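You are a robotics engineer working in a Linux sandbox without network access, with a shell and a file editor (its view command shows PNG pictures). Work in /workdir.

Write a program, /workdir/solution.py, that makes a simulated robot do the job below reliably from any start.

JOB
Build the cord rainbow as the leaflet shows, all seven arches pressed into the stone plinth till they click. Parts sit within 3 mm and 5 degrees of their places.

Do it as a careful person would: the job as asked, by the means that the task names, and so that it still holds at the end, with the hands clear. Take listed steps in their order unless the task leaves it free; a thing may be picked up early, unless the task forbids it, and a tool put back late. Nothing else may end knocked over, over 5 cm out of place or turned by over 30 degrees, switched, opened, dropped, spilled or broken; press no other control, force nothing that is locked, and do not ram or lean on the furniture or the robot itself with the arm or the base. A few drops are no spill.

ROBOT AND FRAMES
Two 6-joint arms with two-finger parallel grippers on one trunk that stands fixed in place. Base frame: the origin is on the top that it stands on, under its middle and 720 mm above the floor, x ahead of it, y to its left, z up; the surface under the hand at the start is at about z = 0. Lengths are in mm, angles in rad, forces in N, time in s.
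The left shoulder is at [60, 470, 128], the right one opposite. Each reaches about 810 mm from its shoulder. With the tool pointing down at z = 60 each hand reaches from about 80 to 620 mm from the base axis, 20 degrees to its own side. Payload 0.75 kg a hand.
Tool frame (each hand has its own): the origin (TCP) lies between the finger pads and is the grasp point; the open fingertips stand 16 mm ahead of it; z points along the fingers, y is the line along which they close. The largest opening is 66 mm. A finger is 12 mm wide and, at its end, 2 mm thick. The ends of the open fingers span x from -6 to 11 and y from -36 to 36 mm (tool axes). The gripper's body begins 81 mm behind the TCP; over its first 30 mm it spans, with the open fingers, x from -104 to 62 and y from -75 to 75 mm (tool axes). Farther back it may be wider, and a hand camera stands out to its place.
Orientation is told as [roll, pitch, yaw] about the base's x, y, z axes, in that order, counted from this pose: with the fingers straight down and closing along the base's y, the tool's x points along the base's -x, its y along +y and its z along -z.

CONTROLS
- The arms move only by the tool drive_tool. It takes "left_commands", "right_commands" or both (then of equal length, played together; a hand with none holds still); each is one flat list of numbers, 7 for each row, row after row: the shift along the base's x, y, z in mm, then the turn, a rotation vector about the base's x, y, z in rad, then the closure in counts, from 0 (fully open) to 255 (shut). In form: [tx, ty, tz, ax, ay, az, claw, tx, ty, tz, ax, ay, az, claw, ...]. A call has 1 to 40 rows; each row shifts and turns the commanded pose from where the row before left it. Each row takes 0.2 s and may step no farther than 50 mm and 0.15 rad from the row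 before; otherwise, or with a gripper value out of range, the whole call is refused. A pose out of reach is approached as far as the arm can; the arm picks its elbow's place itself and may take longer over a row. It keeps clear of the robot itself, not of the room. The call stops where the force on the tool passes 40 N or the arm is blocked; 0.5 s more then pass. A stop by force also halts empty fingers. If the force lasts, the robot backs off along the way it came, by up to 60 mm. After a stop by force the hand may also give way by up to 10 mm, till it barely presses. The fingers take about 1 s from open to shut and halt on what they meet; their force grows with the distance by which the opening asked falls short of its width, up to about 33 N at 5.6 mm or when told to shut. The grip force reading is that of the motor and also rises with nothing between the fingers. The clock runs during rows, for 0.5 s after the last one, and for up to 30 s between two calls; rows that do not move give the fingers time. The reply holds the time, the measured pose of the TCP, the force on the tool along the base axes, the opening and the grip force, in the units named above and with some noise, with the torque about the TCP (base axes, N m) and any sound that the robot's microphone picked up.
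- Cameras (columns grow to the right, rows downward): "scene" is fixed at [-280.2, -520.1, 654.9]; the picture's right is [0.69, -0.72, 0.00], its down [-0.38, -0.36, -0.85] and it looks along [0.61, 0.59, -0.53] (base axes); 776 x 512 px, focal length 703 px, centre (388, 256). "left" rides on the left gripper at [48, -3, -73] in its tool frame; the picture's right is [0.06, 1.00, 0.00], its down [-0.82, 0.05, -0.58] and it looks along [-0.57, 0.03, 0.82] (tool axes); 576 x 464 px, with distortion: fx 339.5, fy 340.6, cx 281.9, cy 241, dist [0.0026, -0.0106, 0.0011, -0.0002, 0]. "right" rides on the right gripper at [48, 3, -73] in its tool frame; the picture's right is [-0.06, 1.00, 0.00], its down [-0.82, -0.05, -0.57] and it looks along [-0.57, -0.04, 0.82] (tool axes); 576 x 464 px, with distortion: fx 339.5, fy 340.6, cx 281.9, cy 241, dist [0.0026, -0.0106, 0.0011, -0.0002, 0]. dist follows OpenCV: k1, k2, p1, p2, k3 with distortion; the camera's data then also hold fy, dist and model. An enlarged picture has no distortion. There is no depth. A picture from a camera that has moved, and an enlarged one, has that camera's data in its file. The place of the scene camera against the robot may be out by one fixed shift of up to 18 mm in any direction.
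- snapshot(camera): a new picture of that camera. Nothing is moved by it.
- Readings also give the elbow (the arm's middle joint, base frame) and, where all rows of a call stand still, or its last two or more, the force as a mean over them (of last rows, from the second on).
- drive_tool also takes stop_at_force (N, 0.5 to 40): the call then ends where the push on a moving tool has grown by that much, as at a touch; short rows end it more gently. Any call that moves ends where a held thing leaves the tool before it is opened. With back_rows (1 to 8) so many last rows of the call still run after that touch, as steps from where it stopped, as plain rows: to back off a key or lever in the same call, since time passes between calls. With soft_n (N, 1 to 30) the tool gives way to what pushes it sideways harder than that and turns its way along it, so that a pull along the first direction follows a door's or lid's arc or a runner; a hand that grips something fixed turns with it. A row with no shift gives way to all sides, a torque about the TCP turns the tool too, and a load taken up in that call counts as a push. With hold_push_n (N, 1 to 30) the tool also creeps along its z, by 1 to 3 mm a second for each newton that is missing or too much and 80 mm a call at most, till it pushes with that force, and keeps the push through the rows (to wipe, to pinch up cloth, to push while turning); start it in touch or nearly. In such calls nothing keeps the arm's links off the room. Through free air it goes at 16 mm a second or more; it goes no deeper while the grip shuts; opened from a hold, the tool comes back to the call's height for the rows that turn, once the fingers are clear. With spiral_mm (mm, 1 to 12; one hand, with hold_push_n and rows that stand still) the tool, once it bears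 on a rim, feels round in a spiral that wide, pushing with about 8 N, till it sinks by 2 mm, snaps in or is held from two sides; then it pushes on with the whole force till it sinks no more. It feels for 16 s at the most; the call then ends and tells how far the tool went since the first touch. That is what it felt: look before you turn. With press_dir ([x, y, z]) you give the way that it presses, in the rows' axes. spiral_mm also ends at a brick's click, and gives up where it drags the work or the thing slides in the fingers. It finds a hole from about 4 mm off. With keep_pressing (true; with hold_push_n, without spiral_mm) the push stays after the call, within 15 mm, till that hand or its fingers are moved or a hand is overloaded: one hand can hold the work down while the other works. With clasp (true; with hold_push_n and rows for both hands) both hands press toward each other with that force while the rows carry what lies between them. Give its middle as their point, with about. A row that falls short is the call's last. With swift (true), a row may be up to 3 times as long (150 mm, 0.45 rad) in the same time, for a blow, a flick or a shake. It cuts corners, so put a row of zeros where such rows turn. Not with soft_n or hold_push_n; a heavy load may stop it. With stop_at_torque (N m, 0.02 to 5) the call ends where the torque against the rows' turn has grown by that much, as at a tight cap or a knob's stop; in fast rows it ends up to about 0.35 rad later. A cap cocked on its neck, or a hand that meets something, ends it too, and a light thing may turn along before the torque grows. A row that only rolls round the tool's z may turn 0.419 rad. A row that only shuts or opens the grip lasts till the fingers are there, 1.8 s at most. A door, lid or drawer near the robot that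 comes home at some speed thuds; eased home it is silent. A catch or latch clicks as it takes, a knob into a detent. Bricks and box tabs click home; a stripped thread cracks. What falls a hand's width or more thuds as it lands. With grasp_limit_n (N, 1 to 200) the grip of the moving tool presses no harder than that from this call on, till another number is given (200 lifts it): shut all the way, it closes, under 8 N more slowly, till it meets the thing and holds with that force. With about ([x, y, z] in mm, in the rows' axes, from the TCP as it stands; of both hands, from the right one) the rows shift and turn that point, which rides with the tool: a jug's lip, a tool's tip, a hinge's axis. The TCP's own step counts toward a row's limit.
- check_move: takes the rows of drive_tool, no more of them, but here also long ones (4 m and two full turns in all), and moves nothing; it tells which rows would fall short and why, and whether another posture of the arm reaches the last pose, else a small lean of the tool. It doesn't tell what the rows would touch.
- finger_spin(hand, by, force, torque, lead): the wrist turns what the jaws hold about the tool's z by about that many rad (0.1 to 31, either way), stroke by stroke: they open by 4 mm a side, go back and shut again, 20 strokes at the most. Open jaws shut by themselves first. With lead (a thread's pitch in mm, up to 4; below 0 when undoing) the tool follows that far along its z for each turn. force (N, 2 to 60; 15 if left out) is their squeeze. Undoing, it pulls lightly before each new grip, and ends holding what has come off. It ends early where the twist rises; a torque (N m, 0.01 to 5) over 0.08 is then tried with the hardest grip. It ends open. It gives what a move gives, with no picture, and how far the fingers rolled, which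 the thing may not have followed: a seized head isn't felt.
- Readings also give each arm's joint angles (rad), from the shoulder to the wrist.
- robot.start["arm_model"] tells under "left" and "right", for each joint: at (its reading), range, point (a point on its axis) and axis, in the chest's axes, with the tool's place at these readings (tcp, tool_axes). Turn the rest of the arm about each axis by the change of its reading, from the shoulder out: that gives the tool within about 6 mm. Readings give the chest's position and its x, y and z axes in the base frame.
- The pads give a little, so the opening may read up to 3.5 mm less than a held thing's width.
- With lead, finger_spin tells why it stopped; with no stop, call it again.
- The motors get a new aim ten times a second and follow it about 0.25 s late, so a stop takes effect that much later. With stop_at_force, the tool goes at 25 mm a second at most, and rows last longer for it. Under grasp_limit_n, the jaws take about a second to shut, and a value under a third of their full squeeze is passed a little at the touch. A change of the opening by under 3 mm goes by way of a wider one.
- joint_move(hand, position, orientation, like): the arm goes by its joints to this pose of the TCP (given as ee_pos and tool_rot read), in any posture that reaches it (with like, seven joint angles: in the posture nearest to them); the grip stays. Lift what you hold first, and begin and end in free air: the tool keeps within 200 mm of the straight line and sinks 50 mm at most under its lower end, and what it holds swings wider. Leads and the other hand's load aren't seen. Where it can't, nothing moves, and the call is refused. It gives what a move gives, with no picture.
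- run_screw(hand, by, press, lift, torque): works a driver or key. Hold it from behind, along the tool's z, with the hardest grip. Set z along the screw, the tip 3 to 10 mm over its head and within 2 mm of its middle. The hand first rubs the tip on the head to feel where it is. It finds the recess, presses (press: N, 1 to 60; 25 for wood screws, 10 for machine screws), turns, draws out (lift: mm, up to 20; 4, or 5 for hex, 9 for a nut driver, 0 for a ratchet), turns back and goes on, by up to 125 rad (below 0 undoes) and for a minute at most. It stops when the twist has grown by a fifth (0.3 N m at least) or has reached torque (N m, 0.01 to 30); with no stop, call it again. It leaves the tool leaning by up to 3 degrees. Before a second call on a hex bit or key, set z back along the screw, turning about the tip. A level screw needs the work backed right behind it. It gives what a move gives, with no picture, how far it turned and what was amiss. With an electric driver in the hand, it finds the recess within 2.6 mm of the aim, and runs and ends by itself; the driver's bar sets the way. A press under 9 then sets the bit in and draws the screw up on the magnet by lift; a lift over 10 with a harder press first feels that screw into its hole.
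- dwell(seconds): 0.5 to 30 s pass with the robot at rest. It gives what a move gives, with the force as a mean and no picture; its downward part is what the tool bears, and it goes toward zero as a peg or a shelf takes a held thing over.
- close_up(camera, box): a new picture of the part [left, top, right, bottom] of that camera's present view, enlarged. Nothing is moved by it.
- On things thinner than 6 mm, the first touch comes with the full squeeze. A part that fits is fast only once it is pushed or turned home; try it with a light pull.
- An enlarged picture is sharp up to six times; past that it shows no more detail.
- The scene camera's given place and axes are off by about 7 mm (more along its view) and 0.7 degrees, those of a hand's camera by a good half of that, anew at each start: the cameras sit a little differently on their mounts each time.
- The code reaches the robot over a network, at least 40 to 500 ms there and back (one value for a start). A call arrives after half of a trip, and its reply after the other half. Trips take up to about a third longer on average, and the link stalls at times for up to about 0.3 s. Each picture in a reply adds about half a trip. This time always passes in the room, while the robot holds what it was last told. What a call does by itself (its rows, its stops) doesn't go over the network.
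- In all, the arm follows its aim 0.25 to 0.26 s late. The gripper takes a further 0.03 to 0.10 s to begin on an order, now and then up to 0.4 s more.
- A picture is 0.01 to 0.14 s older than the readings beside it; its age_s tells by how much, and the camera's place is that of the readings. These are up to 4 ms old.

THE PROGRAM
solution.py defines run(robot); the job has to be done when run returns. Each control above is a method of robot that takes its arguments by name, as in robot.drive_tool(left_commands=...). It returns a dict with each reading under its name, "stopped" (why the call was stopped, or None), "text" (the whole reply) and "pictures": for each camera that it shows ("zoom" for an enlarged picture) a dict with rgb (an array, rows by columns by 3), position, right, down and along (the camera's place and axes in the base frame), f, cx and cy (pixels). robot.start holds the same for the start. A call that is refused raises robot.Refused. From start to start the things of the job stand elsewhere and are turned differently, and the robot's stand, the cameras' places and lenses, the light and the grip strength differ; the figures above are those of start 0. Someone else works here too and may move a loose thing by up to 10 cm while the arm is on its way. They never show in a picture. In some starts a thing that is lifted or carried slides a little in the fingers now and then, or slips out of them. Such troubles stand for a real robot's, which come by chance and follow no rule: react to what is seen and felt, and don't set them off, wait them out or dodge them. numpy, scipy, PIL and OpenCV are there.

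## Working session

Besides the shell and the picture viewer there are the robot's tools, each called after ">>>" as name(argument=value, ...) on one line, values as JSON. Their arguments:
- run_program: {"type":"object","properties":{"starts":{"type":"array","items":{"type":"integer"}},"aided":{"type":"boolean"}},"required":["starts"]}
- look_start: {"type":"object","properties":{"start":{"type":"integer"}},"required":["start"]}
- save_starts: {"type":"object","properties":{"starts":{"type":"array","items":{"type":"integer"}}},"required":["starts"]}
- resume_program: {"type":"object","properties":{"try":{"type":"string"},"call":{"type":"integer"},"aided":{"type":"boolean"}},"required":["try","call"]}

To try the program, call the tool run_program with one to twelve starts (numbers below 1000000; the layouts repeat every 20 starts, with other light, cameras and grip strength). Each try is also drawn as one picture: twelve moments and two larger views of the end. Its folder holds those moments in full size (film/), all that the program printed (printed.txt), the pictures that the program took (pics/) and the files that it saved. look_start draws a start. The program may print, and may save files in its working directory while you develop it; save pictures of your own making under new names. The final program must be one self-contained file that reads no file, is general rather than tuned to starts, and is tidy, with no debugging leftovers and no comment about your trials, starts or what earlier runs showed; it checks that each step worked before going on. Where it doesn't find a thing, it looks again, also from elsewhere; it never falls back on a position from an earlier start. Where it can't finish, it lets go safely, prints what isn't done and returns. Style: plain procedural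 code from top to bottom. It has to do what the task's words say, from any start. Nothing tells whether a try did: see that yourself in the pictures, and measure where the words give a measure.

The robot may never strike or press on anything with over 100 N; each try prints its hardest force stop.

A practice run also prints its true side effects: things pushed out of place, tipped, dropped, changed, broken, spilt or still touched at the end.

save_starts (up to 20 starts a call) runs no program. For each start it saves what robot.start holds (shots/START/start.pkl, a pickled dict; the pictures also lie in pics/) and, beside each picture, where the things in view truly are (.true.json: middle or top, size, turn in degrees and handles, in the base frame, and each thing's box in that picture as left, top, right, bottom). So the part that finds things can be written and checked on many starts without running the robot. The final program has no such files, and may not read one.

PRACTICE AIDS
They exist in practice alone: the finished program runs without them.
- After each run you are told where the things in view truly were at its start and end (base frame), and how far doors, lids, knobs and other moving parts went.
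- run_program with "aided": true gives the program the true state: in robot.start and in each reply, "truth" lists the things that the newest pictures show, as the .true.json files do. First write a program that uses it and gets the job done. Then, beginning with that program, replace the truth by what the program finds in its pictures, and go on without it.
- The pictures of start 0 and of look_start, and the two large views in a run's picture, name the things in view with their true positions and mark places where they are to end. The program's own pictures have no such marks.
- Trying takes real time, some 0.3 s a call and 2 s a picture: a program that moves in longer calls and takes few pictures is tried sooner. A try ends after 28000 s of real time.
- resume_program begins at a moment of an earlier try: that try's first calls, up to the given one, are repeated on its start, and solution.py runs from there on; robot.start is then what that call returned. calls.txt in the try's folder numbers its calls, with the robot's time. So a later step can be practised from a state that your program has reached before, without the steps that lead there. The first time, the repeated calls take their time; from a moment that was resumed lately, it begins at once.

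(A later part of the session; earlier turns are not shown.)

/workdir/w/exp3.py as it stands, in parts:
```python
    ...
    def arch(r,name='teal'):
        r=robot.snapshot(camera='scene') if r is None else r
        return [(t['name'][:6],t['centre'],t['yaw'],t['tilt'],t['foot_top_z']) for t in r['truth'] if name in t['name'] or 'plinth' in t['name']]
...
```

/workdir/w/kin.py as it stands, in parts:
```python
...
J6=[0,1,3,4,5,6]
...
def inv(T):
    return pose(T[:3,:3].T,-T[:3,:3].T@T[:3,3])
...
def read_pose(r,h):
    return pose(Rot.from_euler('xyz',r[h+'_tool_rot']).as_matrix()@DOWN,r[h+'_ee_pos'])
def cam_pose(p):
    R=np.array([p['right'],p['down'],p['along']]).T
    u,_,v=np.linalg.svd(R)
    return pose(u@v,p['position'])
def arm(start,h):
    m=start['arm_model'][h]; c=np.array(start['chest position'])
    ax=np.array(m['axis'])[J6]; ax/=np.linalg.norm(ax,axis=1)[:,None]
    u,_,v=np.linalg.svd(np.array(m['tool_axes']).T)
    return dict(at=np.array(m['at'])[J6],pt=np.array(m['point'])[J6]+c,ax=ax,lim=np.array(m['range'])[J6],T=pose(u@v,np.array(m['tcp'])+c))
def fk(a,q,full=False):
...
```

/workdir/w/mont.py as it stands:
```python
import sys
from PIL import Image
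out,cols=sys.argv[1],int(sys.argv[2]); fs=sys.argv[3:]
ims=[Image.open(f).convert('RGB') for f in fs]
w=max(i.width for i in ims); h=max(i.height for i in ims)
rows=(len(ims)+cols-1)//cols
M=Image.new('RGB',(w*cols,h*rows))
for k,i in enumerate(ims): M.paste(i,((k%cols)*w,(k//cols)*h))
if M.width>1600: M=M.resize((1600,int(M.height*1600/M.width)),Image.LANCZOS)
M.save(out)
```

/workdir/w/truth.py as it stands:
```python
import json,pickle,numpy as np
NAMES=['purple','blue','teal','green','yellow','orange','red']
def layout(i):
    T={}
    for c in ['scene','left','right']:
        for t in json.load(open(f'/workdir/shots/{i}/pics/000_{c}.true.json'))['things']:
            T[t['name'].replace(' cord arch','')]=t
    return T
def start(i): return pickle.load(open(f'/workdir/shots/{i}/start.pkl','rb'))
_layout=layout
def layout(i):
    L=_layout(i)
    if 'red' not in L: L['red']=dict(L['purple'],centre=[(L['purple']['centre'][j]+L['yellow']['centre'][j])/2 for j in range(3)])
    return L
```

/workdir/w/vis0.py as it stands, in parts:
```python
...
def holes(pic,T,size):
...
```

View /workdir/w/a.png

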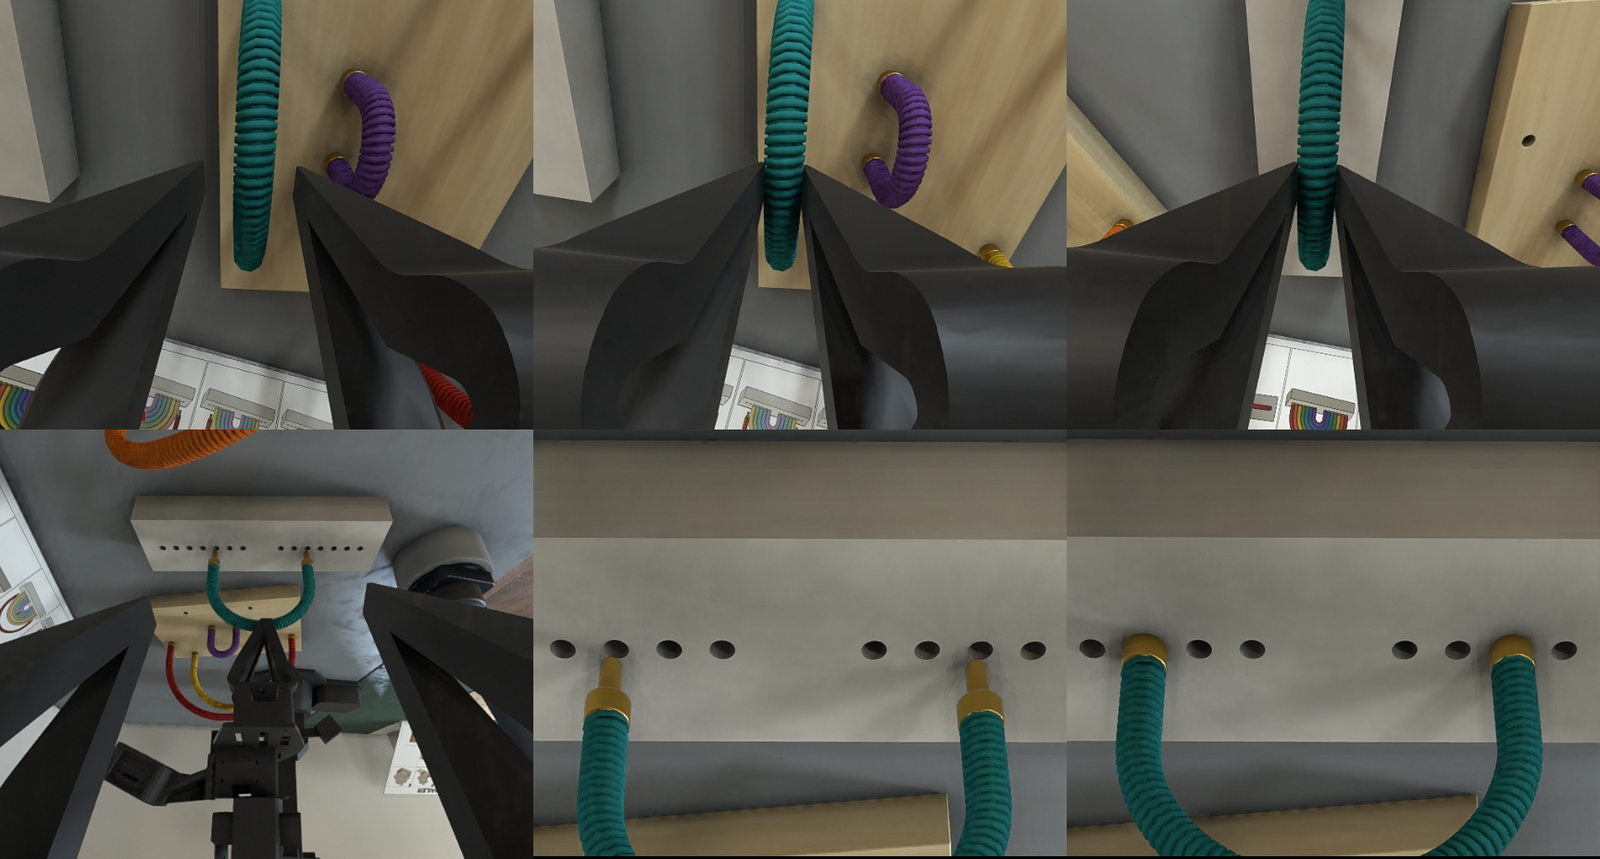

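```bash
cd /workdir; grep -v servo runs/006_start0/printed.txt | cut -c1-330 | tail -32; python3 - <<'E'
import sys; sys.path.insert(0,'w')
from truth import *; from kin import *
np.set_printoptions(precision=4,suppress=True,linewidth=150)
for i in (0,8,23):
  S=start(i)
  for h in ('left','right'):
    a=arm(S,h); T,J,P=fk(a,np.zeros(6),True)
    print(i,h,'P',np.round(P,1).tolist(),'tcp',np.round(T[:3,3],1))
    if i==0: print(J[3:].T, T[:3,:3], a['lim'].T)
    q=np.array(S[h+'_joint angles'])[J6]; print(' fk-read',fk(a,q)[:3,3]-S[h+'_ee_pos'], S['chest position'])
    print(' mount',(inv(read_pose(S,h))@cam_pose(S['pictures'][h]))[:3].round(4).tolist())
print({k:v for k,v in S['pictures']['left'].items() if k!='rgb'}); print(S['left_ee_pos'],S['left_tool_rot'])
E
```

```text
[('stone ', [223.0, -3.0, 17.0], -168.0, 0, [0.0, 34.0]), ('teal c', [257.0, 143.0, 57.0], 20.0, 0, [7.0, 107.0])]
closed 11.1 33.1 [-0.71458384 -3.08571658  2.70244436]
[('stone ', [223.0, -3.0, 17.0], -168.0, 0, [0.0, 34.0]), ('teal c', [257.0, 142.0, 58.0], 20.0, 1, [8.0, 108.0])]
[('stone ', [223.0, -3.0, 17.0], -168.0, 0, [0.0, 34.0]), ('teal c', [259.0, 146.0, 79.0], 20.0, 2, [28.0, 129.0])] 11.1
[('stone ', [223.0, -3.0, 17.0], -168.0, 0, [0.0, 34.0]), ('teal c', [224.0, -2.0, 86.0], 12.0, 1, [36.0, 136.0])]
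[6.9, -22.8, 4.3] ['time: 57.7']
[('stone ', [223.0, -3.0, 17.0], -168.0, 0, [0.0, 34.0]), ('teal c', [224.0, -2.0, 84.0], 12.0, 1, [34.0, 134.0])]
[1.1, -4.1, 5.8] ['time: 61.4']
[('stone ', [223.0, -3.0, 17.0], -168.0, 0, [0.0, 34.0]), ('teal c', [224.0, -3.0, 77.0], 12.0, 1, [27.0, 127.0])]
[-1.6, 3.3, 1.8] ['time: 63.6']
[('stone ', [223.0, -3.0, 17.0], -168.0, 0, [0.0, 34.0]), ('teal c', [224.0, -3.0, 71.0], 12.0, 1, [21.0, 122.0])]
[4.3, -12.6, 17.0] ['time: 66.0', 'heard: snap']
[('stone ', [223.0, -3.0, 17.0], -168.0, 0, [0.0, 34.0]), ('teal c', [223.0, -3.0, 69.0], 12.0, 0, [19.0, 119.0])]
press 0 [-1.56897113 -0.20465793  2.02081646] [3.7, -11.0, 19.8] ['time: 68.3'] [('stone ', [223.0, -3.0, 17.0], -168.0, 0, [0.0, 34.0]), ('teal c', [223.0, -3.0, 69.0], 12.0, 0, [19.0, 119.0])]
press 1 [-1.57684547 -0.20323995  2.06081706] [2.3, -8.8, 21.1] ['time: 70.1'] [('stone ', [223.0, -3.0, 17.0], -168.0, 0, [0.0, 34.0]), ('teal c', [223.0, -3.0, 69.0], 12.0, 0, [19.0, 119.0])]
press 2 [-1.57897291 -0.19719104  1.98859233] [2.0, -7.0, 22.9] ['time: 71.9'] [('stone ', [223.0, -3.0, 17.0], -168.0, 0, [0.0, 34.0]), ('teal c', [223.0, -3.0, 69.0], 12.0, 0, [19.0, 119.0])]
press 3 [-1.58794949 -0.09199351  1.94875899] [2.4, -6.4, 25.3] ['time: 73.7'] [('stone ', [223.0, -3.0, 17.0], -168.0, 0, [0.0, 34.0]), ('teal c', [223.0, -3.0, 69.0], 12.0, 0, [19.0, 119.0])]
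press 4 [-1.58756767 -0.18770256  1.96017043] [1.1, -5.7, 27.5] ['time: 75.5'] [('stone ', [223.0, -3.0, 17.0], -168.0, 0, [0.0, 34.0]), ('teal c', [223.0, -3.0, 69.0], 12.0, 0, [19.0, 119.0])]
press 5 [-1.49230174 -0.18452149  1.89741695] [2.8, -5.6, 29.8] ['time: 77.3'] [('stone ', [223.0, -3.0, 17.0], -168.0, 0, [0.0, 34.0]), ('teal c', [223.0, -3.0, 69.0], 12.0, 0, [19.0, 119.0])]
press 6 [-1.19969559 -0.28640753  1.03325364] [1.7, -3.5, 31.4] ['time: 79.1'] [('stone ', [223.0, -3.0, 17.0], -168.0, 0, [0.0, 34.0]), ('teal c', [223.0, -3.0, 69.0], 12.0, 0, [19.0, 119.0])]
press 7 [-1.30674193 -0.28548499  0.05068278] [0.2, -2.0, 32.1] ['time: 80.9'] [('stone ', [223.0, -3.0, 17.0], -168.0, 0, [0.0, 34.0]), ('teal c', [223.0, -3.0, 69.0], 12.0, 0, [19.0, 119.0])]
[('stone ', [223.0, -3.0, 17.0], -168.0, 0, [0.0, 34.0]), ('teal c', [223.0, -3.0, 69.0], 12.0, 0, [19.0, 119.0])]
0 left P [[60.0, 470.0, 79.9], [60.0, 470.0, 127.9], [119.6, 470.0, 427.9], [119.6, 470.0, 627.9], [119.6, 470.0, 728.0], [119.6, 469.9, 832.8]] tcp [119.5 470.  927.8]
[[ 0.      0.     -1.    ]
 [-0.0001  1.      0.    ]
 [-0.0001  1.      0.    ]
 [-0.      0.     -1.    ]
 [-0.0001  1.      0.0001]
 [-0.      0.0001 -1.    ]] [[ 1.      0.0008 -0.0008]
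 [-0.0008  1.     -0.0001]
 [ 0.0008  0.0001  1.    ]] [[-3.0543 -1.8151  0.0349 -3.0543 -1.8326 -3.0543]
 [ 3.0543  1.2217  3.1067  3.0543  2.1991  3.0543]]
 fk-read [ 0.3208  0.1242 -0.0835] [-0.0, 0.0, 127.9]
 mount [[0.0597, -0.8159, -0.5751, 47.6053], [0.9982, 0.0492, 0.0339, -3.4618], [0.0007, -0.5761, 0.8174, -72.2878]]
0 right P [[60.0, -470.0, 79.9], [60.0, -470.0, 127.9], [119.6, -470.0, 427.9], [119.6, -470.0, 627.9], [119.6, -470.0, 727.9], [119.6, -470.0, 832.7]] tcp [ 119.5 -470.   927.7]
[[ 0.      0.      1.    ]
 [ 0.      1.      0.    ]
 [ 0.      1.      0.    ]
 [-0.     -0.      1.    ]
 [ 0.0002  1.     -0.    ]
 [-0.0001  0.0001  1.    ]] [[ 1.     -0.0005 -0.0009]
 [ 0.0005  1.      0.0001]
 [ 0.0009 -0.0001  1.    ]] [[-3.0543 -1.8151  0.0349 -3.0543 -1.8326 -3.0543]
 [ 3.0543  1.2217  3.1067  3.0543  2.1991  3.0543]]
 fk-read [-0.2735 -0.3767 -0.1177] [-0.0, 0.0, 127.9]
 mount [[-0.0596, -0.8166, -0.5741, 48.0978], [0.9982, -0.0486, -0.0345, 4.1965], [0.0003, -0.5751, 0.8181, -73.4825]]
8 left P [[60.1, 470.0, 80.0], [60.1, 470.0, 128.0], [119.6, 470.0, 428.0], [119.6, 470.0, 628.1], [119.6, 470.1, 728.0], [119.6, 470.0, 832.7]] tcp [119.5 470.  927.7]
 fk-read [ 0.1899 -0.0477 -0.6338] [0.1, 0.0, 128.0]
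 mount [[0.059, -0.8164, -0.5745, 48.5113], [0.9983, 0.0482, 0.034, -2.7852], [-0.0001, -0.5755, 0.8178, -71.8936]]
8 right P [[60.1, -470.0, 80.0], [60.1, -470.0, 128.0], [119.7, -470.0, 428.1], [119.7, -470.0, 628.0], [119.7, -470.0, 728.0], [119.7, -470.0, 832.7]] tcp [ 119.7 -470.   927.7]
 fk-read [-0.0563 -0.0641 -0.567 ] [0.1, 0.0, 128.0]
 mount [[-0.0596, -0.8157, -0.5754, 46.7584], [0.9982, -0.0487, -0.0343, 3.2121], [-0.0001, -0.5764, 0.8172, -73.4179]]
23 left P [[59.9, 470.1, 80.1], [59.9, 470.1, 128.1], [119.4, 470.1, 428.2], [119.4, 470.1, 628.2], [119.4, 470.1, 728.2], [119.4, 470.1, 832.9]] tcp [119.2 470.  927.9]
 fk-read [-0.0261  0.0196  0.4609] [-0.1, 0.1, 128.1]
 mount [[0.0607, -0.8164, -0.5743, 47.6911], [0.9982, 0.0493, 0.0355, -3.6383], [-0.0007, -0.5754, 0.8179, -72.2726]]
23 right P [[59.9, -469.9, 80.1], [59.9, -469.9, 128.1], [119.4, -469.9, 428.1], [119.4, -469.9, 628.2], [119.4, -469.9, 728.2], [119.4, -469.9, 832.9]] tcp [ 119.3 -469.9  927.9]
 fk-read [-0.3885  0.2551  0.0814] [-0.1, 0.1, 128.1]
 mount [[-0.0605, -0.8175, -0.5728, 48.7074], [0.9982, -0.0498, -0.0345, 3.8814], [-0.0003, -0.5738, 0.819, -73.5898]]
{'position': array([348.9, 466.9, 277.4]), 'right': array([-0.0587,  0.9983, -0.0006]), 'down': array([0.8227, 0.0488, 0.5663]), 'along': array([ 0.5653,  0.0327, -0.8242]), 'f': 339.5, 'cx': 281.9, 'cy': 241.0, 'fy': 340.6, 'dist': array([ 0.0026, -0.0106,  0.0011, -0.0002,  0.    ]), 'model': 'radial', 'age_s': 0.036}
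[395.8, 470.3, 204.6] [-0.002, 0.011, -0.002]
```

```bash
cd /workdir; P=runs/006_start0/pics; python3 w/mont.py w/a.png 2 $P/006_zoom.png $P/011_zoom.png $P/052_zoom.png $P/055_zoom.png; cat w/an4.py | head -60; cat w/exp5.py
```

```text
import pickle
from vis0 import *
np.set_printoptions(precision=2,suppress=True,linewidth=200)
S,log=pickle.load(open('an3.pkl','rb'))
Tp=pose(rv([0,0,np.radians(-168)]),[223,-3,34])
V=[l for l in log if l['tag']=='view']
P0,_,kind=plinth_edges(None)
def ids(l): return np.array([np.argmin(np.abs(P0-p).sum(1)) for p in l['obs'][0]])
for l in log: l['ids']=ids(l)
def geom(g): return plinth_edges(None,np.r_[-(g[0]+g[1]*np.arange(7))[::-1],g[0]+g[1]*np.arange(7)],g[2],125,g[3])[0]
def f(x):
    P=geom(x[:4]); r=[]
    for i,l in enumerate(V):
        C=nudge(inv(Tp)@l['C'],x[4+6*i:10+6*i]); _,m,n,_=l['obs']
        r.append(((project(l['pic'],C,P[l['ids']])-m)*n).sum(1))
    return np.concatenate(r)
r=least_squares(f,np.r_[21,14,3.5,36,np.zeros(6*len(V))],loss='soft_l1',f_scale=.2,max_nfev=25)
print(r.x[:4],np.median(abs(r.fun)))
P=geom(r.x[:4])
for l in log:
    C=inv(Tp)@l['C']; _,m,n,_=l['obs']
    x=least_squares(lambda x:((project(l['pic'],nudge(C,x),P[l['ids']])-m)*n).sum(1),np.zeros(6),loss='cauchy',f_scale=.3).x
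    l['C']=Tp@nudge(C,x)
    if l['tag']=='view':
        T=cam_pose(l['pic']);C=l['C']; h=l['h']; W=read_pose(l['r'],h); Wt=C@inv(T)@W
        print(h[0],'tcp err',Wt[:3,3]-W[:3,3],'rot base',np.degrees(lg(C[:3,:3]@T[:3,:3].T)),'tool',np.degrees(lg(W[:3,:3].T@Wt[:3,:3])))
pickle.dump((S,log),open('an4.pkl','wb'))
def run(robot):
    S=robot.start; h='right'; a=arm(S,h); cmd=[read_pose(S,h)]
    np.set_printoptions(precision=1,suppress=True,linewidth=200)
    def go(qc,tag=''):
        T=fk(a,qc)
        r=robot.joint_move(hand=h,position=T[:3,3].tolist(),orientation=Rot.from_matrix(T[:3,:3]@DOWN).as_euler('xyz').tolist(),like=np.insert(qc,2,0).tolist())
        q=ik(a,read_pose(r,h),qc)[0]; print(tag,r['time'],(qc-q)*1000,(q-a['at'])*1000,r['stopped'] or '')
        return q
    q=ik(a,cmd[0],a['at'])[0]
    for i in range(10): q[0]+=.0015; go(q,tag='j0')
    for i in range(12): q+=np.array([1.5,3,-2,1.5,1.5,1.5])/1000; go(q,tag='all')
    for i in range(3):
        q[0]+=.3; go(q,tag='big+'); q[0]-=.3; go(q,tag='big-')
    def step(row,tag,**kw):
        r=robot.drive_tool(right_commands=row,**kw); print(tag,r['time'],r['right_ee_pos'],np.array(r['right_tool_rot'])*1000,r['stopped'] or '')
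    step([0]*7,'zero')
    for i in range(8): step([0,0.01,0,0,0,0,0]+[0]*7,'tiny')
    for i in range(12): step([0,0.5,0,0,0,0,0]+[0]*7,'y.5')
    for i in range(8): step([0,0.1,0,0,0,0,0]*5+[0]*7,'y.1x5')
    for i in range(10): step([0,0,-2,0,0,0,0]+[0]*7,'z-2')
```

View /workdir/w/a.png

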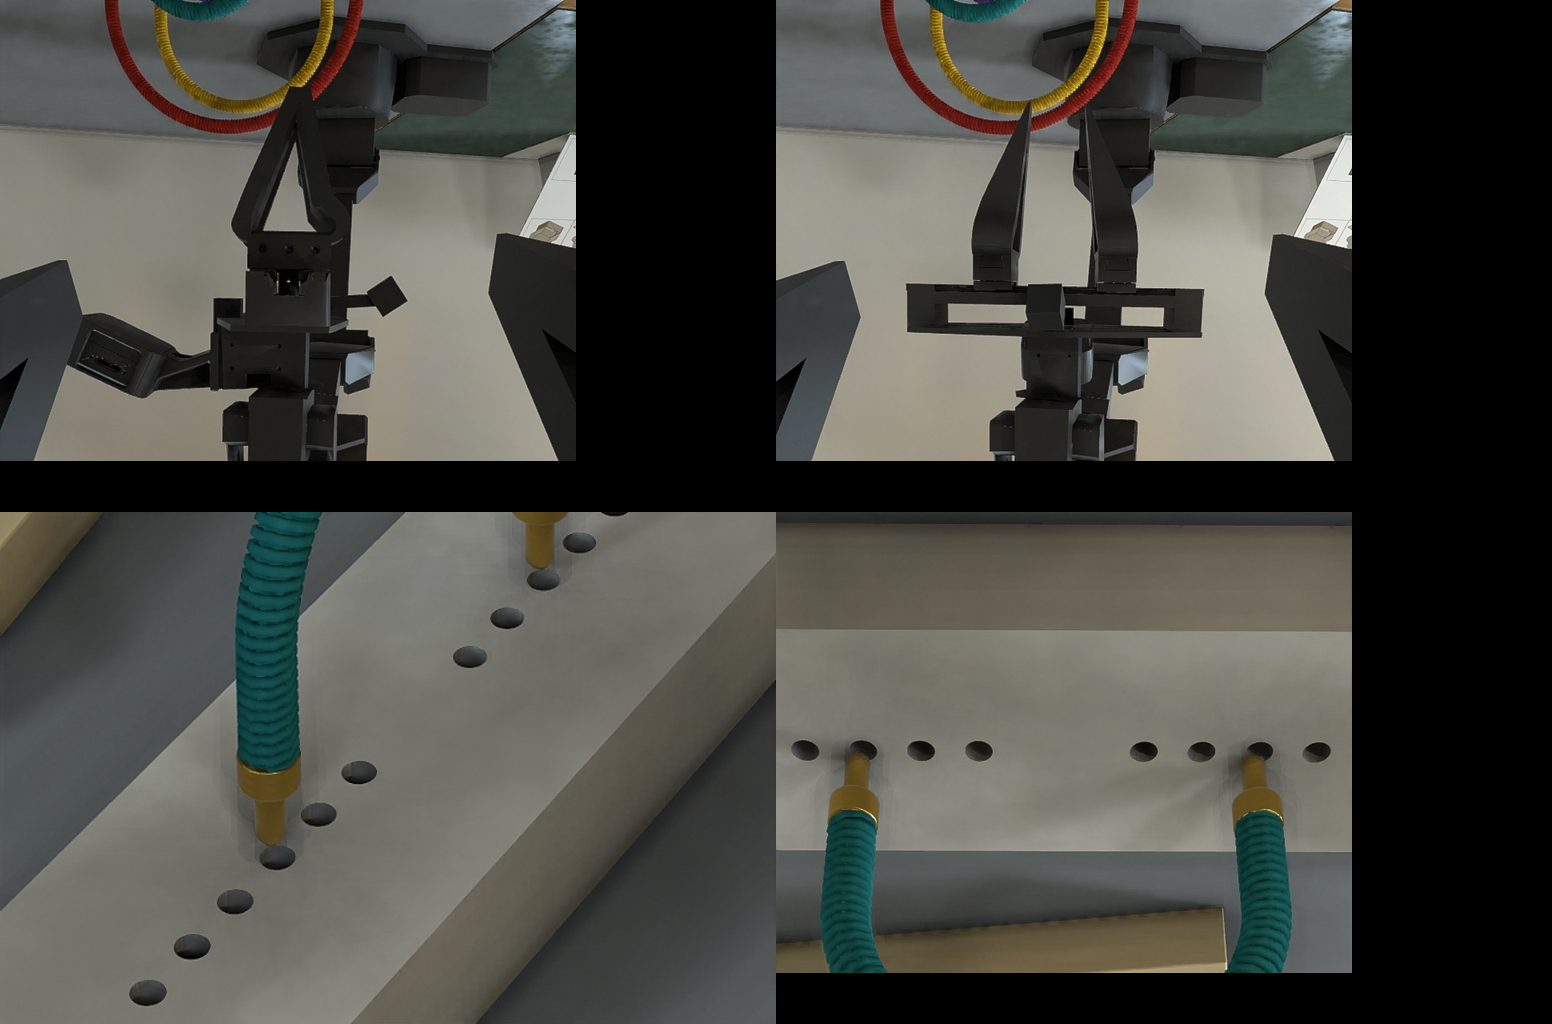

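```bash
mkdir -p /workdir/s; cd /workdir; cat > s/a_geom.py <<'E'
"""Builds the cord rainbow: seven arches, smallest first, from their racks into the stone plinth.

The arms' readings are some millimetres and degrees off, so one Kalman filter holds the errors of
both arms and all cameras together with the poses of the plinth and of the arch being worked on.
It is fed with the edges of the plinth and the middle lines of the cords. One hand carries an
arch while the camera of the other hand measures it against the holes.
Lengths are in mm, angles in rad, poses are 4 x 4 matrices in the base frame.
"""
from types import SimpleNamespace

import cv2
import numpy as np
from scipy.ndimage import gaussian_filter1d, map_coordinates, uniform_filter1d
from scipy.spatial.distance import cdist
from scipy.spatial.transform import Rotation

# ---------------------------------------------------------------- the kit

NAMES = ('purple', 'blue', 'teal', 'green', 'yellow', 'orange', 'red')  # the leaflet's order
# hue and its tolerance in degrees, least saturation
COLOURS = ((279, 30, .28), (218, 19, .38), (177, 20, .38), (105, 32, .25),
           (43, 10, .58), (23.5, 9, .58), (5, 10, .52))
RADII = 20. + 14 * np.arange(7)     # of the arches' middle lines
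HEIGHTS = RADII + 30                # of an arch's crown over the ends of its ferrules
HOLES = np.r_[-RADII[::-1], RADII]  # along the plinth
CORD, FERRULE, PIN, HOLE = 6., 7., 15., 3.1
PLINTH_HALF, PLINTH_TOP, RACK_TOP = (125., 36.), 34., 22.

# ---------------------------------------------------------------- the robot

HANDS = ('left', 'right')
OTHER = {'left': 'right', 'right': 'left'}
DOWN = np.diag([-1., 1., -1., 1.])
UPPER_ARM, FOREARM, HAND, FINGERTIP = (59.55, 0., 300.), 300., 200., 16.
JOINT_RANGE = np.array([[-2.4, -1.6, .5, -2.2, .3, -2.9], [2.4, 1.1, 2.9, 2.2, 2.1, 2.9]])
LEVERS = np.array([500., 500., 400., 200., 250., 120.])  # mm that the hand moves per rad
PLAY = np.array([[-2, -25, -12, -5, -4, -6], [5, 8, 6, 4, 6, 6]]) / 1000  # command minus reading

# ---------------------------------------------------------------- the filter's state

# for each arm: 6 joint offsets, 3 sags under its weight, 3 shifts of its foot, 6 for its camera
ARM = {'left': slice(0, 18), 'right': slice(18, 36)}
SCENE, PLINTH, ARCH, SHAKE = (slice(i, i + 6) for i in (36, 42, 48, 54))
ARM_DOUBT = [.015, .02, .02, .035, .04, .04] + [.008] * 3 + [2.5] * 3 + [2.5] * 3 + [.007] * 3
STANDING = np.array([1, 1, .01, .0001, .0001, .02])  # how a thing on the table can be off, per mm

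w = SimpleNamespace()  # all that is known of the robot and the room


class Trouble(Exception):
    """A step did not work."""


# ---------------------------------------------------------------- poses (all take stacks too)

def pose(rotation, position):
    rotation, position = np.asarray(rotation, float), np.asarray(position, float)
    T = np.zeros(np.broadcast_shapes(rotation.shape[:-2], position.shape[:-1]) + (4, 4))
    T[..., :3, :3], T[..., :3, 3], T[..., 3, 3] = rotation, position, 1
    return T


def vector(*parts):
    return np.stack(np.broadcast_arrays(*parts), -1).astype(float)


def shift(x=0, y=0, z=0):
    return pose(np.eye(3), vector(x, y, z))


def turn(axis, angle):
    i, j = {'x': (1, 2), 'y': (2, 0), 'z': (0, 1)}[axis]
    T = shift(np.zeros(np.shape(angle)))
    T[..., i, i] = T[..., j, j] = np.cos(angle)
    T[..., j, i], T[..., i, j] = np.sin(angle), -np.sin(angle)
    return T


def nudge(d):
    """The pose given by a shift and a rotation vector."""
    rotation = Rotation.from_rotvec(d[..., 3:].reshape(-1, 3)).as_matrix()
    return pose(rotation.reshape(d.shape[:-1] + (3, 3)), d[..., :3])


def difference(A, B):
    """The shift and the rotation vector, in base axes, that lead from pose A to pose B."""
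    return np.r_[B[:3, 3] - A[:3, 3], Rotation.from_matrix(B[:3, :3] @ A[:3, :3].T).as_rotvec()]


def inverse(T):
    back = np.swapaxes(T[..., :3, :3], -1, -2)
    return pose(back, -(back @ T[..., :3, 3:])[..., 0])


def place(T, points):
    return points @ np.swapaxes(T[..., :3, :3], -1, -2) + T[..., None, :3, 3]


def length(v):
    return np.linalg.norm(v, axis=-1)


def unit(v):
    return v / np.maximum(length(v), 1e-9)[..., None]


def grid(*ranges):
    return [g.ravel() for g in np.meshgrid(*ranges)]


# ---------------------------------------------------------------- kinematics

def links(hand, q):
    """The poses of upper arm, forearm and tool."""
    upper = shift(*w.shoulder[hand]) @ turn('z', q[..., 0]) @ turn('y', q[..., 1])
    fore = upper @ shift(*UPPER_ARM) @ turn('y', q[..., 2])
    wrist = turn('z', q[..., 3]) @ turn('y', q[..., 4]) @ turn('z', q[..., 5])
    return upper, fore, fore @ shift(z=FOREARM) @ wrist @ shift(z=HAND)


def joints(hand, T):
    """The joint angles for a pose of the tool; out of reach, the elbow comes out straight."""
    d = T[..., :3, 3] - HAND * T[..., :3, 2] - w.shoulder[hand]
    upper, span = length(UPPER_ARM), length(d)
    waist = np.arctan2(d[..., 1], d[..., 0])
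    slope = np.arctan2(length(d[..., :2]), d[..., 2])
    near, far = (np.arccos(np.clip((a * a + span ** 2 - b * b) / (2 * a * span), -1, 1))
                 for a, b in ((upper, FOREARM), (FOREARM, upper)))
    shoulder = slope - near - np.arctan2(UPPER_ARM[0], UPPER_ARM[2])
    M = turn('y', -slope - far) @ turn('z', -waist) @ T
    return vector(waist, shoulder, slope + far - shoulder, np.arctan2(M[..., 1, 2], M[..., 0, 2]),
                  np.arccos(np.clip(M[..., 2, 2], -1, 1)), np.arctan2(M[..., 2, 1], -M[..., 2, 0]))


def room_in_joints(q):
    return np.minimum(q - JOINT_RANGE[0], JOINT_RANGE[1] - q).min(-1)


def joint_errors(hand, q, x):
    """What the true joint angles have more than the readings q."""
    errors = x[..., ARM[hand]]
    fore = np.sin(q[1] + q[2])
    hand_out = fore * np.cos(q[4]) + np.cos(q[1] + q[2]) * np.sin(q[4]) * np.cos(q[3])
    loads = (np.sin(q[1] + .2) + fore + .3 * hand_out - 1, fore + .3 * hand_out - 1, hand_out)
    sags = errors[..., 6:9] * loads
    return errors[..., :6] + sags @ np.eye(6)[[1, 2, 4]]


def tool_pose(hand, q=None, x=None):
    """Where the tool truly is at the readings q."""
    q, x = w.q[hand] if q is None else q, w.x if x is None else x
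    foot = pose(np.eye(3), x[..., ARM[hand]][..., 9:12])
    return foot @ links(hand, q + joint_errors(hand, q, x))[2]


def true_joints(hand):
    return joints(hand, tool_pose(hand))


def readings_for(hand, T):
    """The readings at which the tool truly has the pose T."""
    q = joints(hand, shift(*-w.x[ARM[hand]][9:12]) @ T)
    return q - joint_errors(hand, q - w.x[ARM[hand]][:6], w.x)


def camera_pose(picture, x=None):
    x, name = w.x if x is None else x, picture['camera']
    if name == 'scene':
        return w.mount[name] @ nudge(x[..., SCENE])
    return tool_pose(name, picture['q'], x) @ w.mount[name] @ nudge(x[..., ARM[name]][..., 12:])


def plinth_pose(x=None):
    """Its origin is the middle of its top, x runs along the holes."""
    return w.plinth @ nudge((w.x if x is None else x)[..., PLINTH])


def arch_pose(x=None):
    """Its origin is the crown of the middle line, x runs across the span, z away from the pins."""
    x = w.x if x is None else x
    carrier = tool_pose(w.holder, x=x) if w.holder else np.eye(4)
    return carrier @ w.arch @ nudge(x[..., ARCH])


def seat_pose(k, x=None):
    return plinth_pose(x) @ shift(z=HEIGHTS[k])


# ---------------------------------------------------------------- shapes, as rows of x, y, z, radius

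def arch_line(k, step, short=0.):
    """Points and directions of an arch's middle line, up to `short` of its ferrules' ends."""
    half = RADII[k] * (np.pi / 2 - 1) + HEIGHTS[k] - short
    s = np.linspace(-half, half, 2 * int(half / step) + 1)
    a = np.clip(s / RADII[k], -np.pi / 2, np.pi / 2)
    points = vector(RADII[k] * np.sin(a), 0, RADII[k] * (np.cos(a) - 1 + abs(a)) - abs(s))
    return points, vector(np.cos(a), 0, -np.sin(a))


def pin_tips(k):
    return vector([-RADII[k], RADII[k]], 0, -HEIGHTS[k] - PIN)


def plinth_edges():
    """Points and directions of the top's outline and of the holes' rims, and which are rims."""
    (long, wide), t, s = PLINTH_HALF, np.linspace(-.94, .94, 30), np.linspace(-.85, .85, 10)
    points, directions = [], []
    for side in (-1, 1):
        points += [vector(t * long, side * wide, 0), vector(side * long, s * wide, 0)]
        directions += [vector(0 * t - side, 0, 0), vector(0, 0 * s + side, 0)]
    hole, a = grid(HOLES, np.arange(8) * np.pi / 4)
    points.append(vector(hole + HOLE * np.cos(a), HOLE * np.sin(a), 0))
    directions.append(vector(-np.sin(a), np.cos(a), 0))
    points = np.vstack(points)
    return points, np.vstack(directions), np.arange(len(points)) >= len(points) - len(a)


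def balls_at(T, balls):
    centres = place(T, balls[:, :3])
    return np.concatenate([centres, np.broadcast_to(balls[:, 3:], centres.shape[:-1] + (1,))], -1)


def arch_balls(k):
    line = arch_line(k, 7, 3)[0]
    return np.vstack([np.c_[line, np.full(len(line), CORD)], np.c_[pin_tips(k) + (0, 0, 3), (3, 3)]])


def gripper_balls(width):
    up, across, side = grid((1, 6, 12, 19, 27, 36, 47, 60, 74, 87), (-1, 0, 1), (-1, 1))
    radius = 1 + .205 * np.minimum(up, 63)
    half = np.minimum(6 + .3 * up, 25) - radius
    fingers = vector(across * half, side * (width / 2 + radius), FINGERTIP - up, radius)
    x, y = grid((-12, 12), np.linspace(-63, 63, 8))
    body = [(0, 0, -125, 32), (0, 0, -165, 32), (0, 0, -200, 40), (52, 0, -80, 12),
            (-50, 0, -125, 20), (-82, 12, -120, 27), (-82, -12, -120, 27)]
    return np.vstack([fingers, vector(x, y, -94, 14), body])


def arm_balls(hand, q, width, load=()):
    """The arm at the true joint angles q; load are the balls of what it holds, in the tool's frame."""
    upper, fore, tool = links(hand, q)
    return np.concatenate([
        balls_at(tool, np.vstack([gripper_balls(width), np.reshape(load, (-1, 4))])),
        balls_at(fore, vector(0, 0, np.linspace(0, 255, 7), 36)),
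        balls_at(upper, vector(0, 0, np.linspace(140, 300, 4), 45))], -2)


def held_balls(hand):
    if w.holder != hand:
        return np.zeros((0, 4))
    return balls_at(w.arch @ nudge(w.x[ARCH]), arch_balls(w.k))


def present_balls(hand):
    return arm_balls(hand, true_joints(hand), w.width[hand])


def standing_balls(skip=None):
    """The arches that are in no hand, and the trunk."""
    poses = {**w.loose, **{k: seat_pose(k) for k in range(w.seated)}}
    z = np.arange(30, 500, 50)
    trunk = vector(-.3 * np.maximum(z - 80, 0), 0, z, 55)
    return np.vstack([trunk] + [balls_at(T, arch_balls(k)) for k, T in poses.items() if k != skip])


def plinth_balls():
    if w.plinth is None:
        return np.zeros((0, 4))
    x, y = grid(np.linspace(-112, 112, 11), (-23, 0, 23))
    return balls_at(plinth_pose(), vector(x, y, -15, 18))


def hidden(eye, points, balls, behind_too=False):
    """Which points a ball covers, seen from the eye."""
    centres, rays = balls[:, :3] - eye, points - eye
    along = unit(rays) @ centres.T
    covers = (centres ** 2).sum(1) - along ** 2 < balls[:, 3] ** 2
    in_front = behind_too | (along < length(rays)[:, None])
    return (covers & in_front & (along > 15)).any(1)


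E
cat > s/b_see.py <<'E'
# ---------------------------------------------------------------- pictures

def project(picture, points):
    """The pixels of points that are given in the camera's frame."""
    depth = np.maximum(points[..., 2], 1)
    x, y = points[..., 0] / depth, points[..., 1] / depth
    if 'dist' in picture:
        k1, k2, p1, p2, k3 = picture['dist']
        r = np.minimum(x * x + y * y, 2)
        gain = 1 + r * (k1 + r * (k2 + r * k3))
        x, y = (x * gain + 2 * p1 * x * y + p2 * (r + 2 * x * x),
                y * gain + p1 * (r + 2 * y * y) + 2 * p2 * x * y)
    return vector(picture['f'] * x + picture['cx'], picture.get('fy', picture['f']) * y + picture['cy']) - .5


def rays(picture, pixels):
    """The directions of pixels, in the camera's frame."""
    K = np.array([[picture['f'], 0, picture['cx'] - .5],
                  [0, picture.get('fy', picture['f']), picture['cy'] - .5], [0, 0, 1]])
    xy = cv2.undistortPoints(np.array(pixels, float).reshape(-1, 1, 2), K,
                             np.array(picture.get('dist', np.zeros(5)), float))[:, 0]
    return np.c_[xy, np.ones(len(xy))]


def on_level(picture, pixels, z):
    """The points at height z that these pixels show."""
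    camera = camera_pose(picture)
    directions = rays(picture, pixels) @ camera[:3, :3].T
    return camera[:3, 3] + directions * ((z - camera[2, 3]) / np.minimum(directions[:, 2:], -.01))


def in_picture(picture, points, border=4):
    pixels, size = project(picture, points), np.array(picture['rgb'].shape[1::-1])
    return ((pixels > border) & (pixels < size - 1 - border)).all(-1) & (points[..., 2] > 30)


def stated_pose(picture):
    axes = np.array([picture['right'], picture['down'], picture['along']]).T
    return pose(Rotation.from_matrix(axes).as_matrix(), picture['position'])


def take(camera, around=None):
    """A new picture, enlarged to the points `around` if there are any."""
    picture = None
    if around is not None:
        lens = dict(w.lens[camera], camera=camera, q=w.q.get(camera))
        size = np.array(lens['rgb'].shape[1::-1])
        pixels = np.clip(project(lens, place(inverse(camera_pose(lens)), around)), 0, size)
        half = size * max((np.ptp(pixels, axis=0) / size).max() * .56, 1 / 12)
        if half[0] < .45 * size[0]:
            middle = np.clip((pixels.min(0) + pixels.max(0)) / 2, half, size - half)
            box = [int(v) for v in np.r_[middle - half, middle + half]]
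            picture = w.robot.close_up(camera=camera, box=box)['pictures']['zoom']
    if picture is None:
        picture = w.robot.snapshot(camera=camera)['pictures'][camera]
    picture = dict(picture, camera=camera)
    if camera != 'scene':
        picture['q'] = joints(camera, stated_pose(picture) @ inverse(w.mount[camera]))
    return picture


def likeness(rgb, k):
    """Above zero where a colour is that of arch k."""
    hue, tolerance, least = COLOURS[k]
    hsv = cv2.cvtColor(np.ascontiguousarray(rgb, np.float32), cv2.COLOR_RGB2HSV)
    off = abs((hsv[..., 0] - hue + 180) % 360 - 180)
    chroma = hsv[..., 1] * hsv[..., 2]
    return np.minimum.reduce([1 - off / tolerance, 4 * (hsv[..., 1] - least), (chroma - 7) / 10])


# ---------------------------------------------------------------- edges and middle lines

def profiles(picture, points, directions, sideways, offsets, spread):
    """The colours across lines, at these offsets, as a mean over a short stretch of each line."""
    along = np.linspace(-spread, spread, 5)[:, None, None, None] * directions[:, None]
    pixels = project(picture, points[:, None] + sideways[:, None] * offsets[:, None] + along)
    colours = cv2.remap(picture['rgb'].astype(np.float32), pixels.reshape(-1, len(offsets), 2).astype(np.float32),
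                        None, cv2.INTER_LINEAR, borderMode=cv2.BORDER_REPLICATE)
    return colours.reshape(5, len(points), len(offsets), 3).mean(0)


def find_edges(picture, points, directions, sideways, reach, pixel, is_rim):
    """How far sideways of each point the clearest edge lies, or NaN."""
    step = pixel / 4
    offsets = np.arange(-int(reach / step) - 6, int(reach / step) + 7) * step
    grey = profiles(picture, points, directions, sideways, offsets, min(.7 * pixel, .5)).mean(2)
    rise = gaussian_filter1d(grey, 3, axis=1, order=1) * 4
    strength = np.where(is_rim[:, None], rise, abs(rise))
    best, row = strength[:, 6:-6].argmax(1) + 6, np.arange(len(points))
    a, b, c = (strength[row, best + i] for i in (-1, 0, 1))
    found = offsets[best] + step * np.clip(.5 * (a - c) / np.minimum(a - 2 * b + c, -1e-6), -1, 1)
    return np.where((b >= a) & (b >= c) & (b > 2), found, np.nan)


def find_middles(picture, points, directions, sideways, reach, pixel, k):
    """How far sideways of each point the middle of a cord of colour k lies, or NaN."""
    step, rim = .2, int((CORD + 3) / .2)
    offsets = np.arange(-int(reach / step) - rim, int(reach / step) + rim + 1) * step
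    like = likeness(profiles(picture, points, directions, sideways, offsets, 1.8), k)
    inside = (like > 0).astype(np.float32)
    match = 2 * uniform_filter1d(inside, int(2 * CORD / step)) - uniform_filter1d(inside, 2 * rim)
    best, row = match[:, rim:-rim].argmax(1) + rim, np.arange(len(points))
    good, ends = match[row, best] > .9, []
    for side in (-1, 1):
        index = best[:, None] + side * np.arange(rim, 0, -1)  # from outside toward the middle
        first = (like[row[:, None], index] > 0).argmax(1)
        good &= first > 0
        ends.append(offsets[index[row, first]])
    good &= abs(ends[1] - ends[0] - 2 * CORD) < 1.3 + pixel
    return np.where(good, (ends[0] + ends[1]) / 2, np.nan)


def find_holes(picture, size):
    """The row of holes, of about that size in pixels: their places along it and their pixels."""
    grey = cv2.GaussianBlur(picture['rgb'].astype(np.float32).mean(2), (0, 0), .7)
    disc = cv2.getStructuringElement(cv2.MORPH_ELLIPSE, (int(size * 1.8) | 1,) * 2)
    ground = cv2.morphologyEx(grey, cv2.MORPH_CLOSE, disc)
    _, _, stats, pixels = cv2.connectedComponentsWithStats(np.uint8((grey < .75 * ground) & (ground > 30)))
    area, box = stats[:, 4], stats[:, 2:4]
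    pixels = pixels[(area > .1 * size ** 2) & (area < 2 * size ** 2)
                    & (area > .45 * box.prod(1)) & (box.max(1) < 2 * size)]
    if len(pixels) < 10:
        return None
    spots, best = on_level(picture, pixels, PLINTH_TOP)[:, :2], {}
    for i, j in zip(*np.nonzero(np.triu(abs(cdist(spots, spots) - 41) < 9))):  # the inner pair
        row = {6: i, 7: j}
        for last, other, numbers in ((i, j, range(5, -1, -1)), (j, i, range(8, 14))):
            step = (spots[last] - spots[other]) * 14 / 40
            for number in numbers:
                misses = length(spots - spots[last] - step)
                if misses.min() > 2.5:
                    break
                row[number] = misses.argmin()
                step, last = .6 * step + .4 * (spots[row[number]] - spots[last]), row[number]
        best = max(best, row, key=len)
    if len(best) < 11:
        return None
    return HOLES[sorted(best)], pixels[[best[number] for number in sorted(best)]]


# ---------------------------------------------------------------- the filter

def forget(part, doubt):
    """Starts a part of the state anew."""
    w.x[part], w.cov[part, :], w.cov[:, part] = 0, 0, 0
    w.cov[part, part] = np.diag(np.square(doubt))


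def loosen(part, doubt):
    w.cov[part, part] += np.diag(np.square(doubt))


def part_to_track(name):
    """'plinth', 'arch' for the one being worked on, or the number of a seated arch."""
    if name == 'plinth':
        points, directions, is_rim = plinth_edges()
        return SimpleNamespace(name=name, k=None, pose=plinth_pose, points=points, directions=directions,
                               is_rim=is_rim, limit=np.where(is_rim, 3., 9.), noise=.1)
    k = w.k if name == 'arch' else name
    points, directions = arch_line(k, 3.5, FERRULE + 3)
    return SimpleNamespace(name=name, k=k, pose=arch_pose if name == 'arch' else lambda x: seat_pose(k, x),
                           points=points, directions=directions, limit=np.full(len(points), 25.),
                           noise=.2 if name == 'arch' else 1.)


def visible(picture, part, x):
    """Which points of a part nothing covers; for a cord, both its sides have to be free."""
    camera, T = camera_pose(picture, x), part.pose(x)
    eye, points = camera[:3, 3], place(T, part.points)
    others = [standing_balls(part.k)] + [present_balls(hand) for hand in HANDS]
    if w.holder and part.name != 'arch':
        others.append(balls_at(arch_pose(x), arch_balls(w.k)))
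    others = np.vstack(others) + (0, 0, 0, 1.5)
    if part.k is None:
        return in_picture(picture, place(inverse(camera), points)) & ~hidden(eye, points, others)
    sideways, free = unit(np.cross(part.directions @ T[:3, :3].T, points - eye)), True
    for side in (points - (CORD + 1.5) * sideways, points + (CORD + 1.5) * sideways):
        free &= in_picture(picture, place(inverse(camera), side)) & ~hidden(eye, side, others)
        free &= ~hidden(eye, side, balls_at(T, arch_balls(part.k)), behind_too=True)
    return free


def find_marks(picture, part, states, cov, least_reach):
    """Measures a part. Each mark is a plane through the camera on which one of its points lies."""
    seen = inverse(camera_pose(picture, states)) @ nudge(states[:, SHAKE]) @ part.pose(states) \
        if False else nudge(states[:, SHAKE]) @ inverse(camera_pose(picture, states)) @ part.pose(states)
    points, directions = place(seen, part.points), part.directions @ seen[0, :3, :3].T
    sideways = unit(np.cross(points[0], directions))
    slopes = ((points[1:] - points[0]) * sideways).sum(-1) / .01
    doubt = 3 * np.sqrt((slopes * (cov @ slopes)).sum(0))
    free = visible(picture, part, states[0])
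    use = free & (np.maximum(doubt, least_reach) < part.limit)
    marks = SimpleNamespace(part=part, free=free.sum(), points=part.points[:0], normals=part.points[:0],
                            pixel=1., reach=least_reach)
    if not use.any():
        return marks
    points, directions, sideways = points[0, use], directions[use], sideways[use]
    marks.pixel = np.median(points[:, 2]) / picture['f']
    marks.reach = max(np.percentile(doubt[use], 80), least_reach)
    reach = marks.reach + 2 * marks.pixel + .5
    if part.k is None:
        offsets = find_edges(picture, points, directions, sideways, reach, marks.pixel, part.is_rim[use])
    else:
        offsets = find_middles(picture, points, directions, sideways, reach + 1, marks.pixel, part.k)
    found = np.isfinite(offsets)
    marks.points = part.points[use][found]
    marks.normals = unit(np.cross(points + sideways * offsets[:, None], directions))[found]
    return marks


def hole_marks(picture, holes):
    """The marks that a row of holes gives: two planes for each hole."""
    along, pixels = holes
    ends = project(picture, place(inverse(camera_pose(picture)) @ plinth_pose(), vector([-100, 100], 0, 0)))
    along = along * np.sign((ends[1] - ends[0]) @ (pixels[-1] - pixels[0]))
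    normals = np.vstack([unit(np.cross(rays(picture, pixels), axis)) for axis in np.eye(3)[:2]])
    return SimpleNamespace(part=part_to_track('plinth'), points=vector(np.tile(along, 2), 0, 0),
                           normals=normals, pixel=1., reach=2.)


def misses(picture, marks, states):
    seen = nudge(states[:, SHAKE]) @ inverse(camera_pose(picture, states)) @ marks.part.pose(states)
    return (place(seen, marks.points) * marks.normals).sum(-1)


def track(picture, names, holes=None):
    """Fits these parts to the picture. Returns those that don't fit; if all do, the state is updated."""
    forget(SHAKE, [.15] * 3 + [.0004] * 3)
    root, size = np.linalg.cholesky(w.cov), len(w.x)
    probes = np.vstack([np.zeros(size), .01 * root.T])
    parts, change, cov = [part_to_track(name) for name in names], np.zeros(size), np.eye(size)
    all_marks = [hole_marks(picture, holes)] if holes else None
    for number in range(6):
        if number or not holes:
            least = [m.reach / 2.5 for m in all_marks] if number > bool(holes) else [0] * len(parts)
            all_marks = [find_marks(picture, part, w.x + root @ change + probes, cov, reach)
                         for part, reach in zip(parts, least)]
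        noise = np.concatenate([np.full(len(m.points), m.part.noise + .3 * m.pixel + m.reach / 6) for m in all_marks])
        for tolerance in (30, 4, 1.5, 1.5):
            errors = np.hstack([misses(picture, m, w.x + root @ change + probes) for m in all_marks]) / noise
            slopes, weights = (errors[1:] - errors[0]) / .01, 1 / (1 + (errors[0] / tolerance) ** 2)
            cov = np.linalg.inv(np.eye(size) + (slopes * weights) @ slopes.T)
            change -= cov @ (change + slopes @ (weights * errors[0]))
    x, bad = w.x + root @ change, []
    for m in all_marks:
        close = (abs(misses(picture, m, x[None])[0]) < .2 + 2 * m.part.noise + .7 * m.pixel).sum()
        m.close = close
        if close < max(25 if m.part.k is None else 6, .45 * m.free):
            bad.append(m.part.name)
    w.last_fit = (all_marks, x, change @ change)
    if not bad and change @ change > 60:
        bad = list(names)
    if not bad:
        w.x, w.cov = x, root @ cov @ root.T
    return bad


E
cat > s/harness.py <<'E'
import sys,pickle,numpy as np,types
sys.path.insert(0,'/workdir/w')
np.set_printoptions(precision=2,suppress=True,linewidth=200)
def load(parts):
    m=types.ModuleType('sol'); exec(compile(''.join(open(f'/workdir/s/{p}.py').read() for p in parts),'sol','exec'),m.__dict__); return m
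def init(m,S):
    w=m.w
    w.lens=S['pictures']; w.shoulder={h:np.array(S['arm_model'][h]['point'][1])+S['chest position'] for h in m.HANDS}
    rp=lambda r,h: m.pose(m.Rotation.from_euler('xyz',r[h+'_tool_rot']).as_matrix(),r[h+'_ee_pos'])@m.DOWN
    m.rp=rp
    w.mount={h:m.inverse(rp(S,h))@m.stated_pose(S['pictures'][h]) for h in m.HANDS}; w.mount['scene']=m.stated_pose(S['pictures']['scene'])
    w.q={h:m.joints(h,rp(S,h)) for h in m.HANDS}; w.width={h:66 for h in m.HANDS}
    w.x=np.zeros(60); w.cov=np.diag(np.square(m.ARM_DOUBT*2+[12]*3+[.012]*3+[1]*18))
    w.plinth=None; w.holder=None; w.loose={}; w.seated=0; w.k=0; w.arch=np.eye(4)
def setpic(m,pic,cam,r):
    for h in m.HANDS: m.w.q[h]=m.joints(h,m.rp(r,h)); m.w.width[h]=r[h+'_width']
    pic=dict(pic,camera=cam)
    if cam!='scene': pic['q']=m.joints(cam,m.stated_pose(pic)@m.inverse(m.w.mount[cam]))
    return pic
def overlay(m,pic,name=None,s=1):
    import cv2
    marks,x,sur=m.w.last_fit; im=cv2.resize(np.ascontiguousarray(pic['rgb'][...,::-1]),None,fx=s,fy=s)
    for k in marks:
        T=m.nudge(x[m.SHAKE])@m.inverse(m.camera_pose(pic,x))@k.part.pose(x)
        for p in m.project(pic,m.place(T,k.part.points)): cv2.circle(im,(int((p[0]+.5)*s),int((p[1]+.5)*s)),1,(0,0,0),-1)
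        e=m.misses(pic,k,x[None])[0]
        for p,d in zip(m.project(pic,m.place(T,k.points)),e): cv2.circle(im,(int((p[0]+.5)*s),int((p[1]+.5)*s)),1,(255,255,255) if abs(d)<.2+2*k.part.noise+.7*k.pixel else (255,0,255),-1)
    if name: cv2.imwrite(name,im)
    return im
def report(m,pic):
    marks,x,sur=m.w.last_fit
    return ' '.join(f"{k.part.name}:{k.close}/{len(k.points)}/{k.free} rms{np.median(abs(m.misses(pic,k,x[None])[0])) if len(k.points) else -1:.2f}" for k in marks)+f' sur{sur:.0f}'
E
cat > s/t1.py <<'E'
from harness import *
import time
m=load(['a_geom','b_see']); w=m.w
S,log=pickle.load(open('/workdir/runs/005_start0/exp2.pkl','rb'))
print(log[0].keys() if isinstance(log[0],dict) else type(log[0]), len(log))
print(S['arm_model']['left']['point'][:3])
E
cd s; python3 t1.py; grep -n "log.append" ../w/exp2.py
```

```text
dict_keys(['tag', 'h', 'cmd', 'r', 'pic']) 272
[[60.0, 470.0, -48.0], [60.0, 470.0, 0.0], [60.0, 470.0, 0.0]]
18:        log.append(dict(tag=tag,h=h,cmd=cmd[h].copy(),r={k:v for k,v in r.items() if k not in('truth','text')},pic=p))
```

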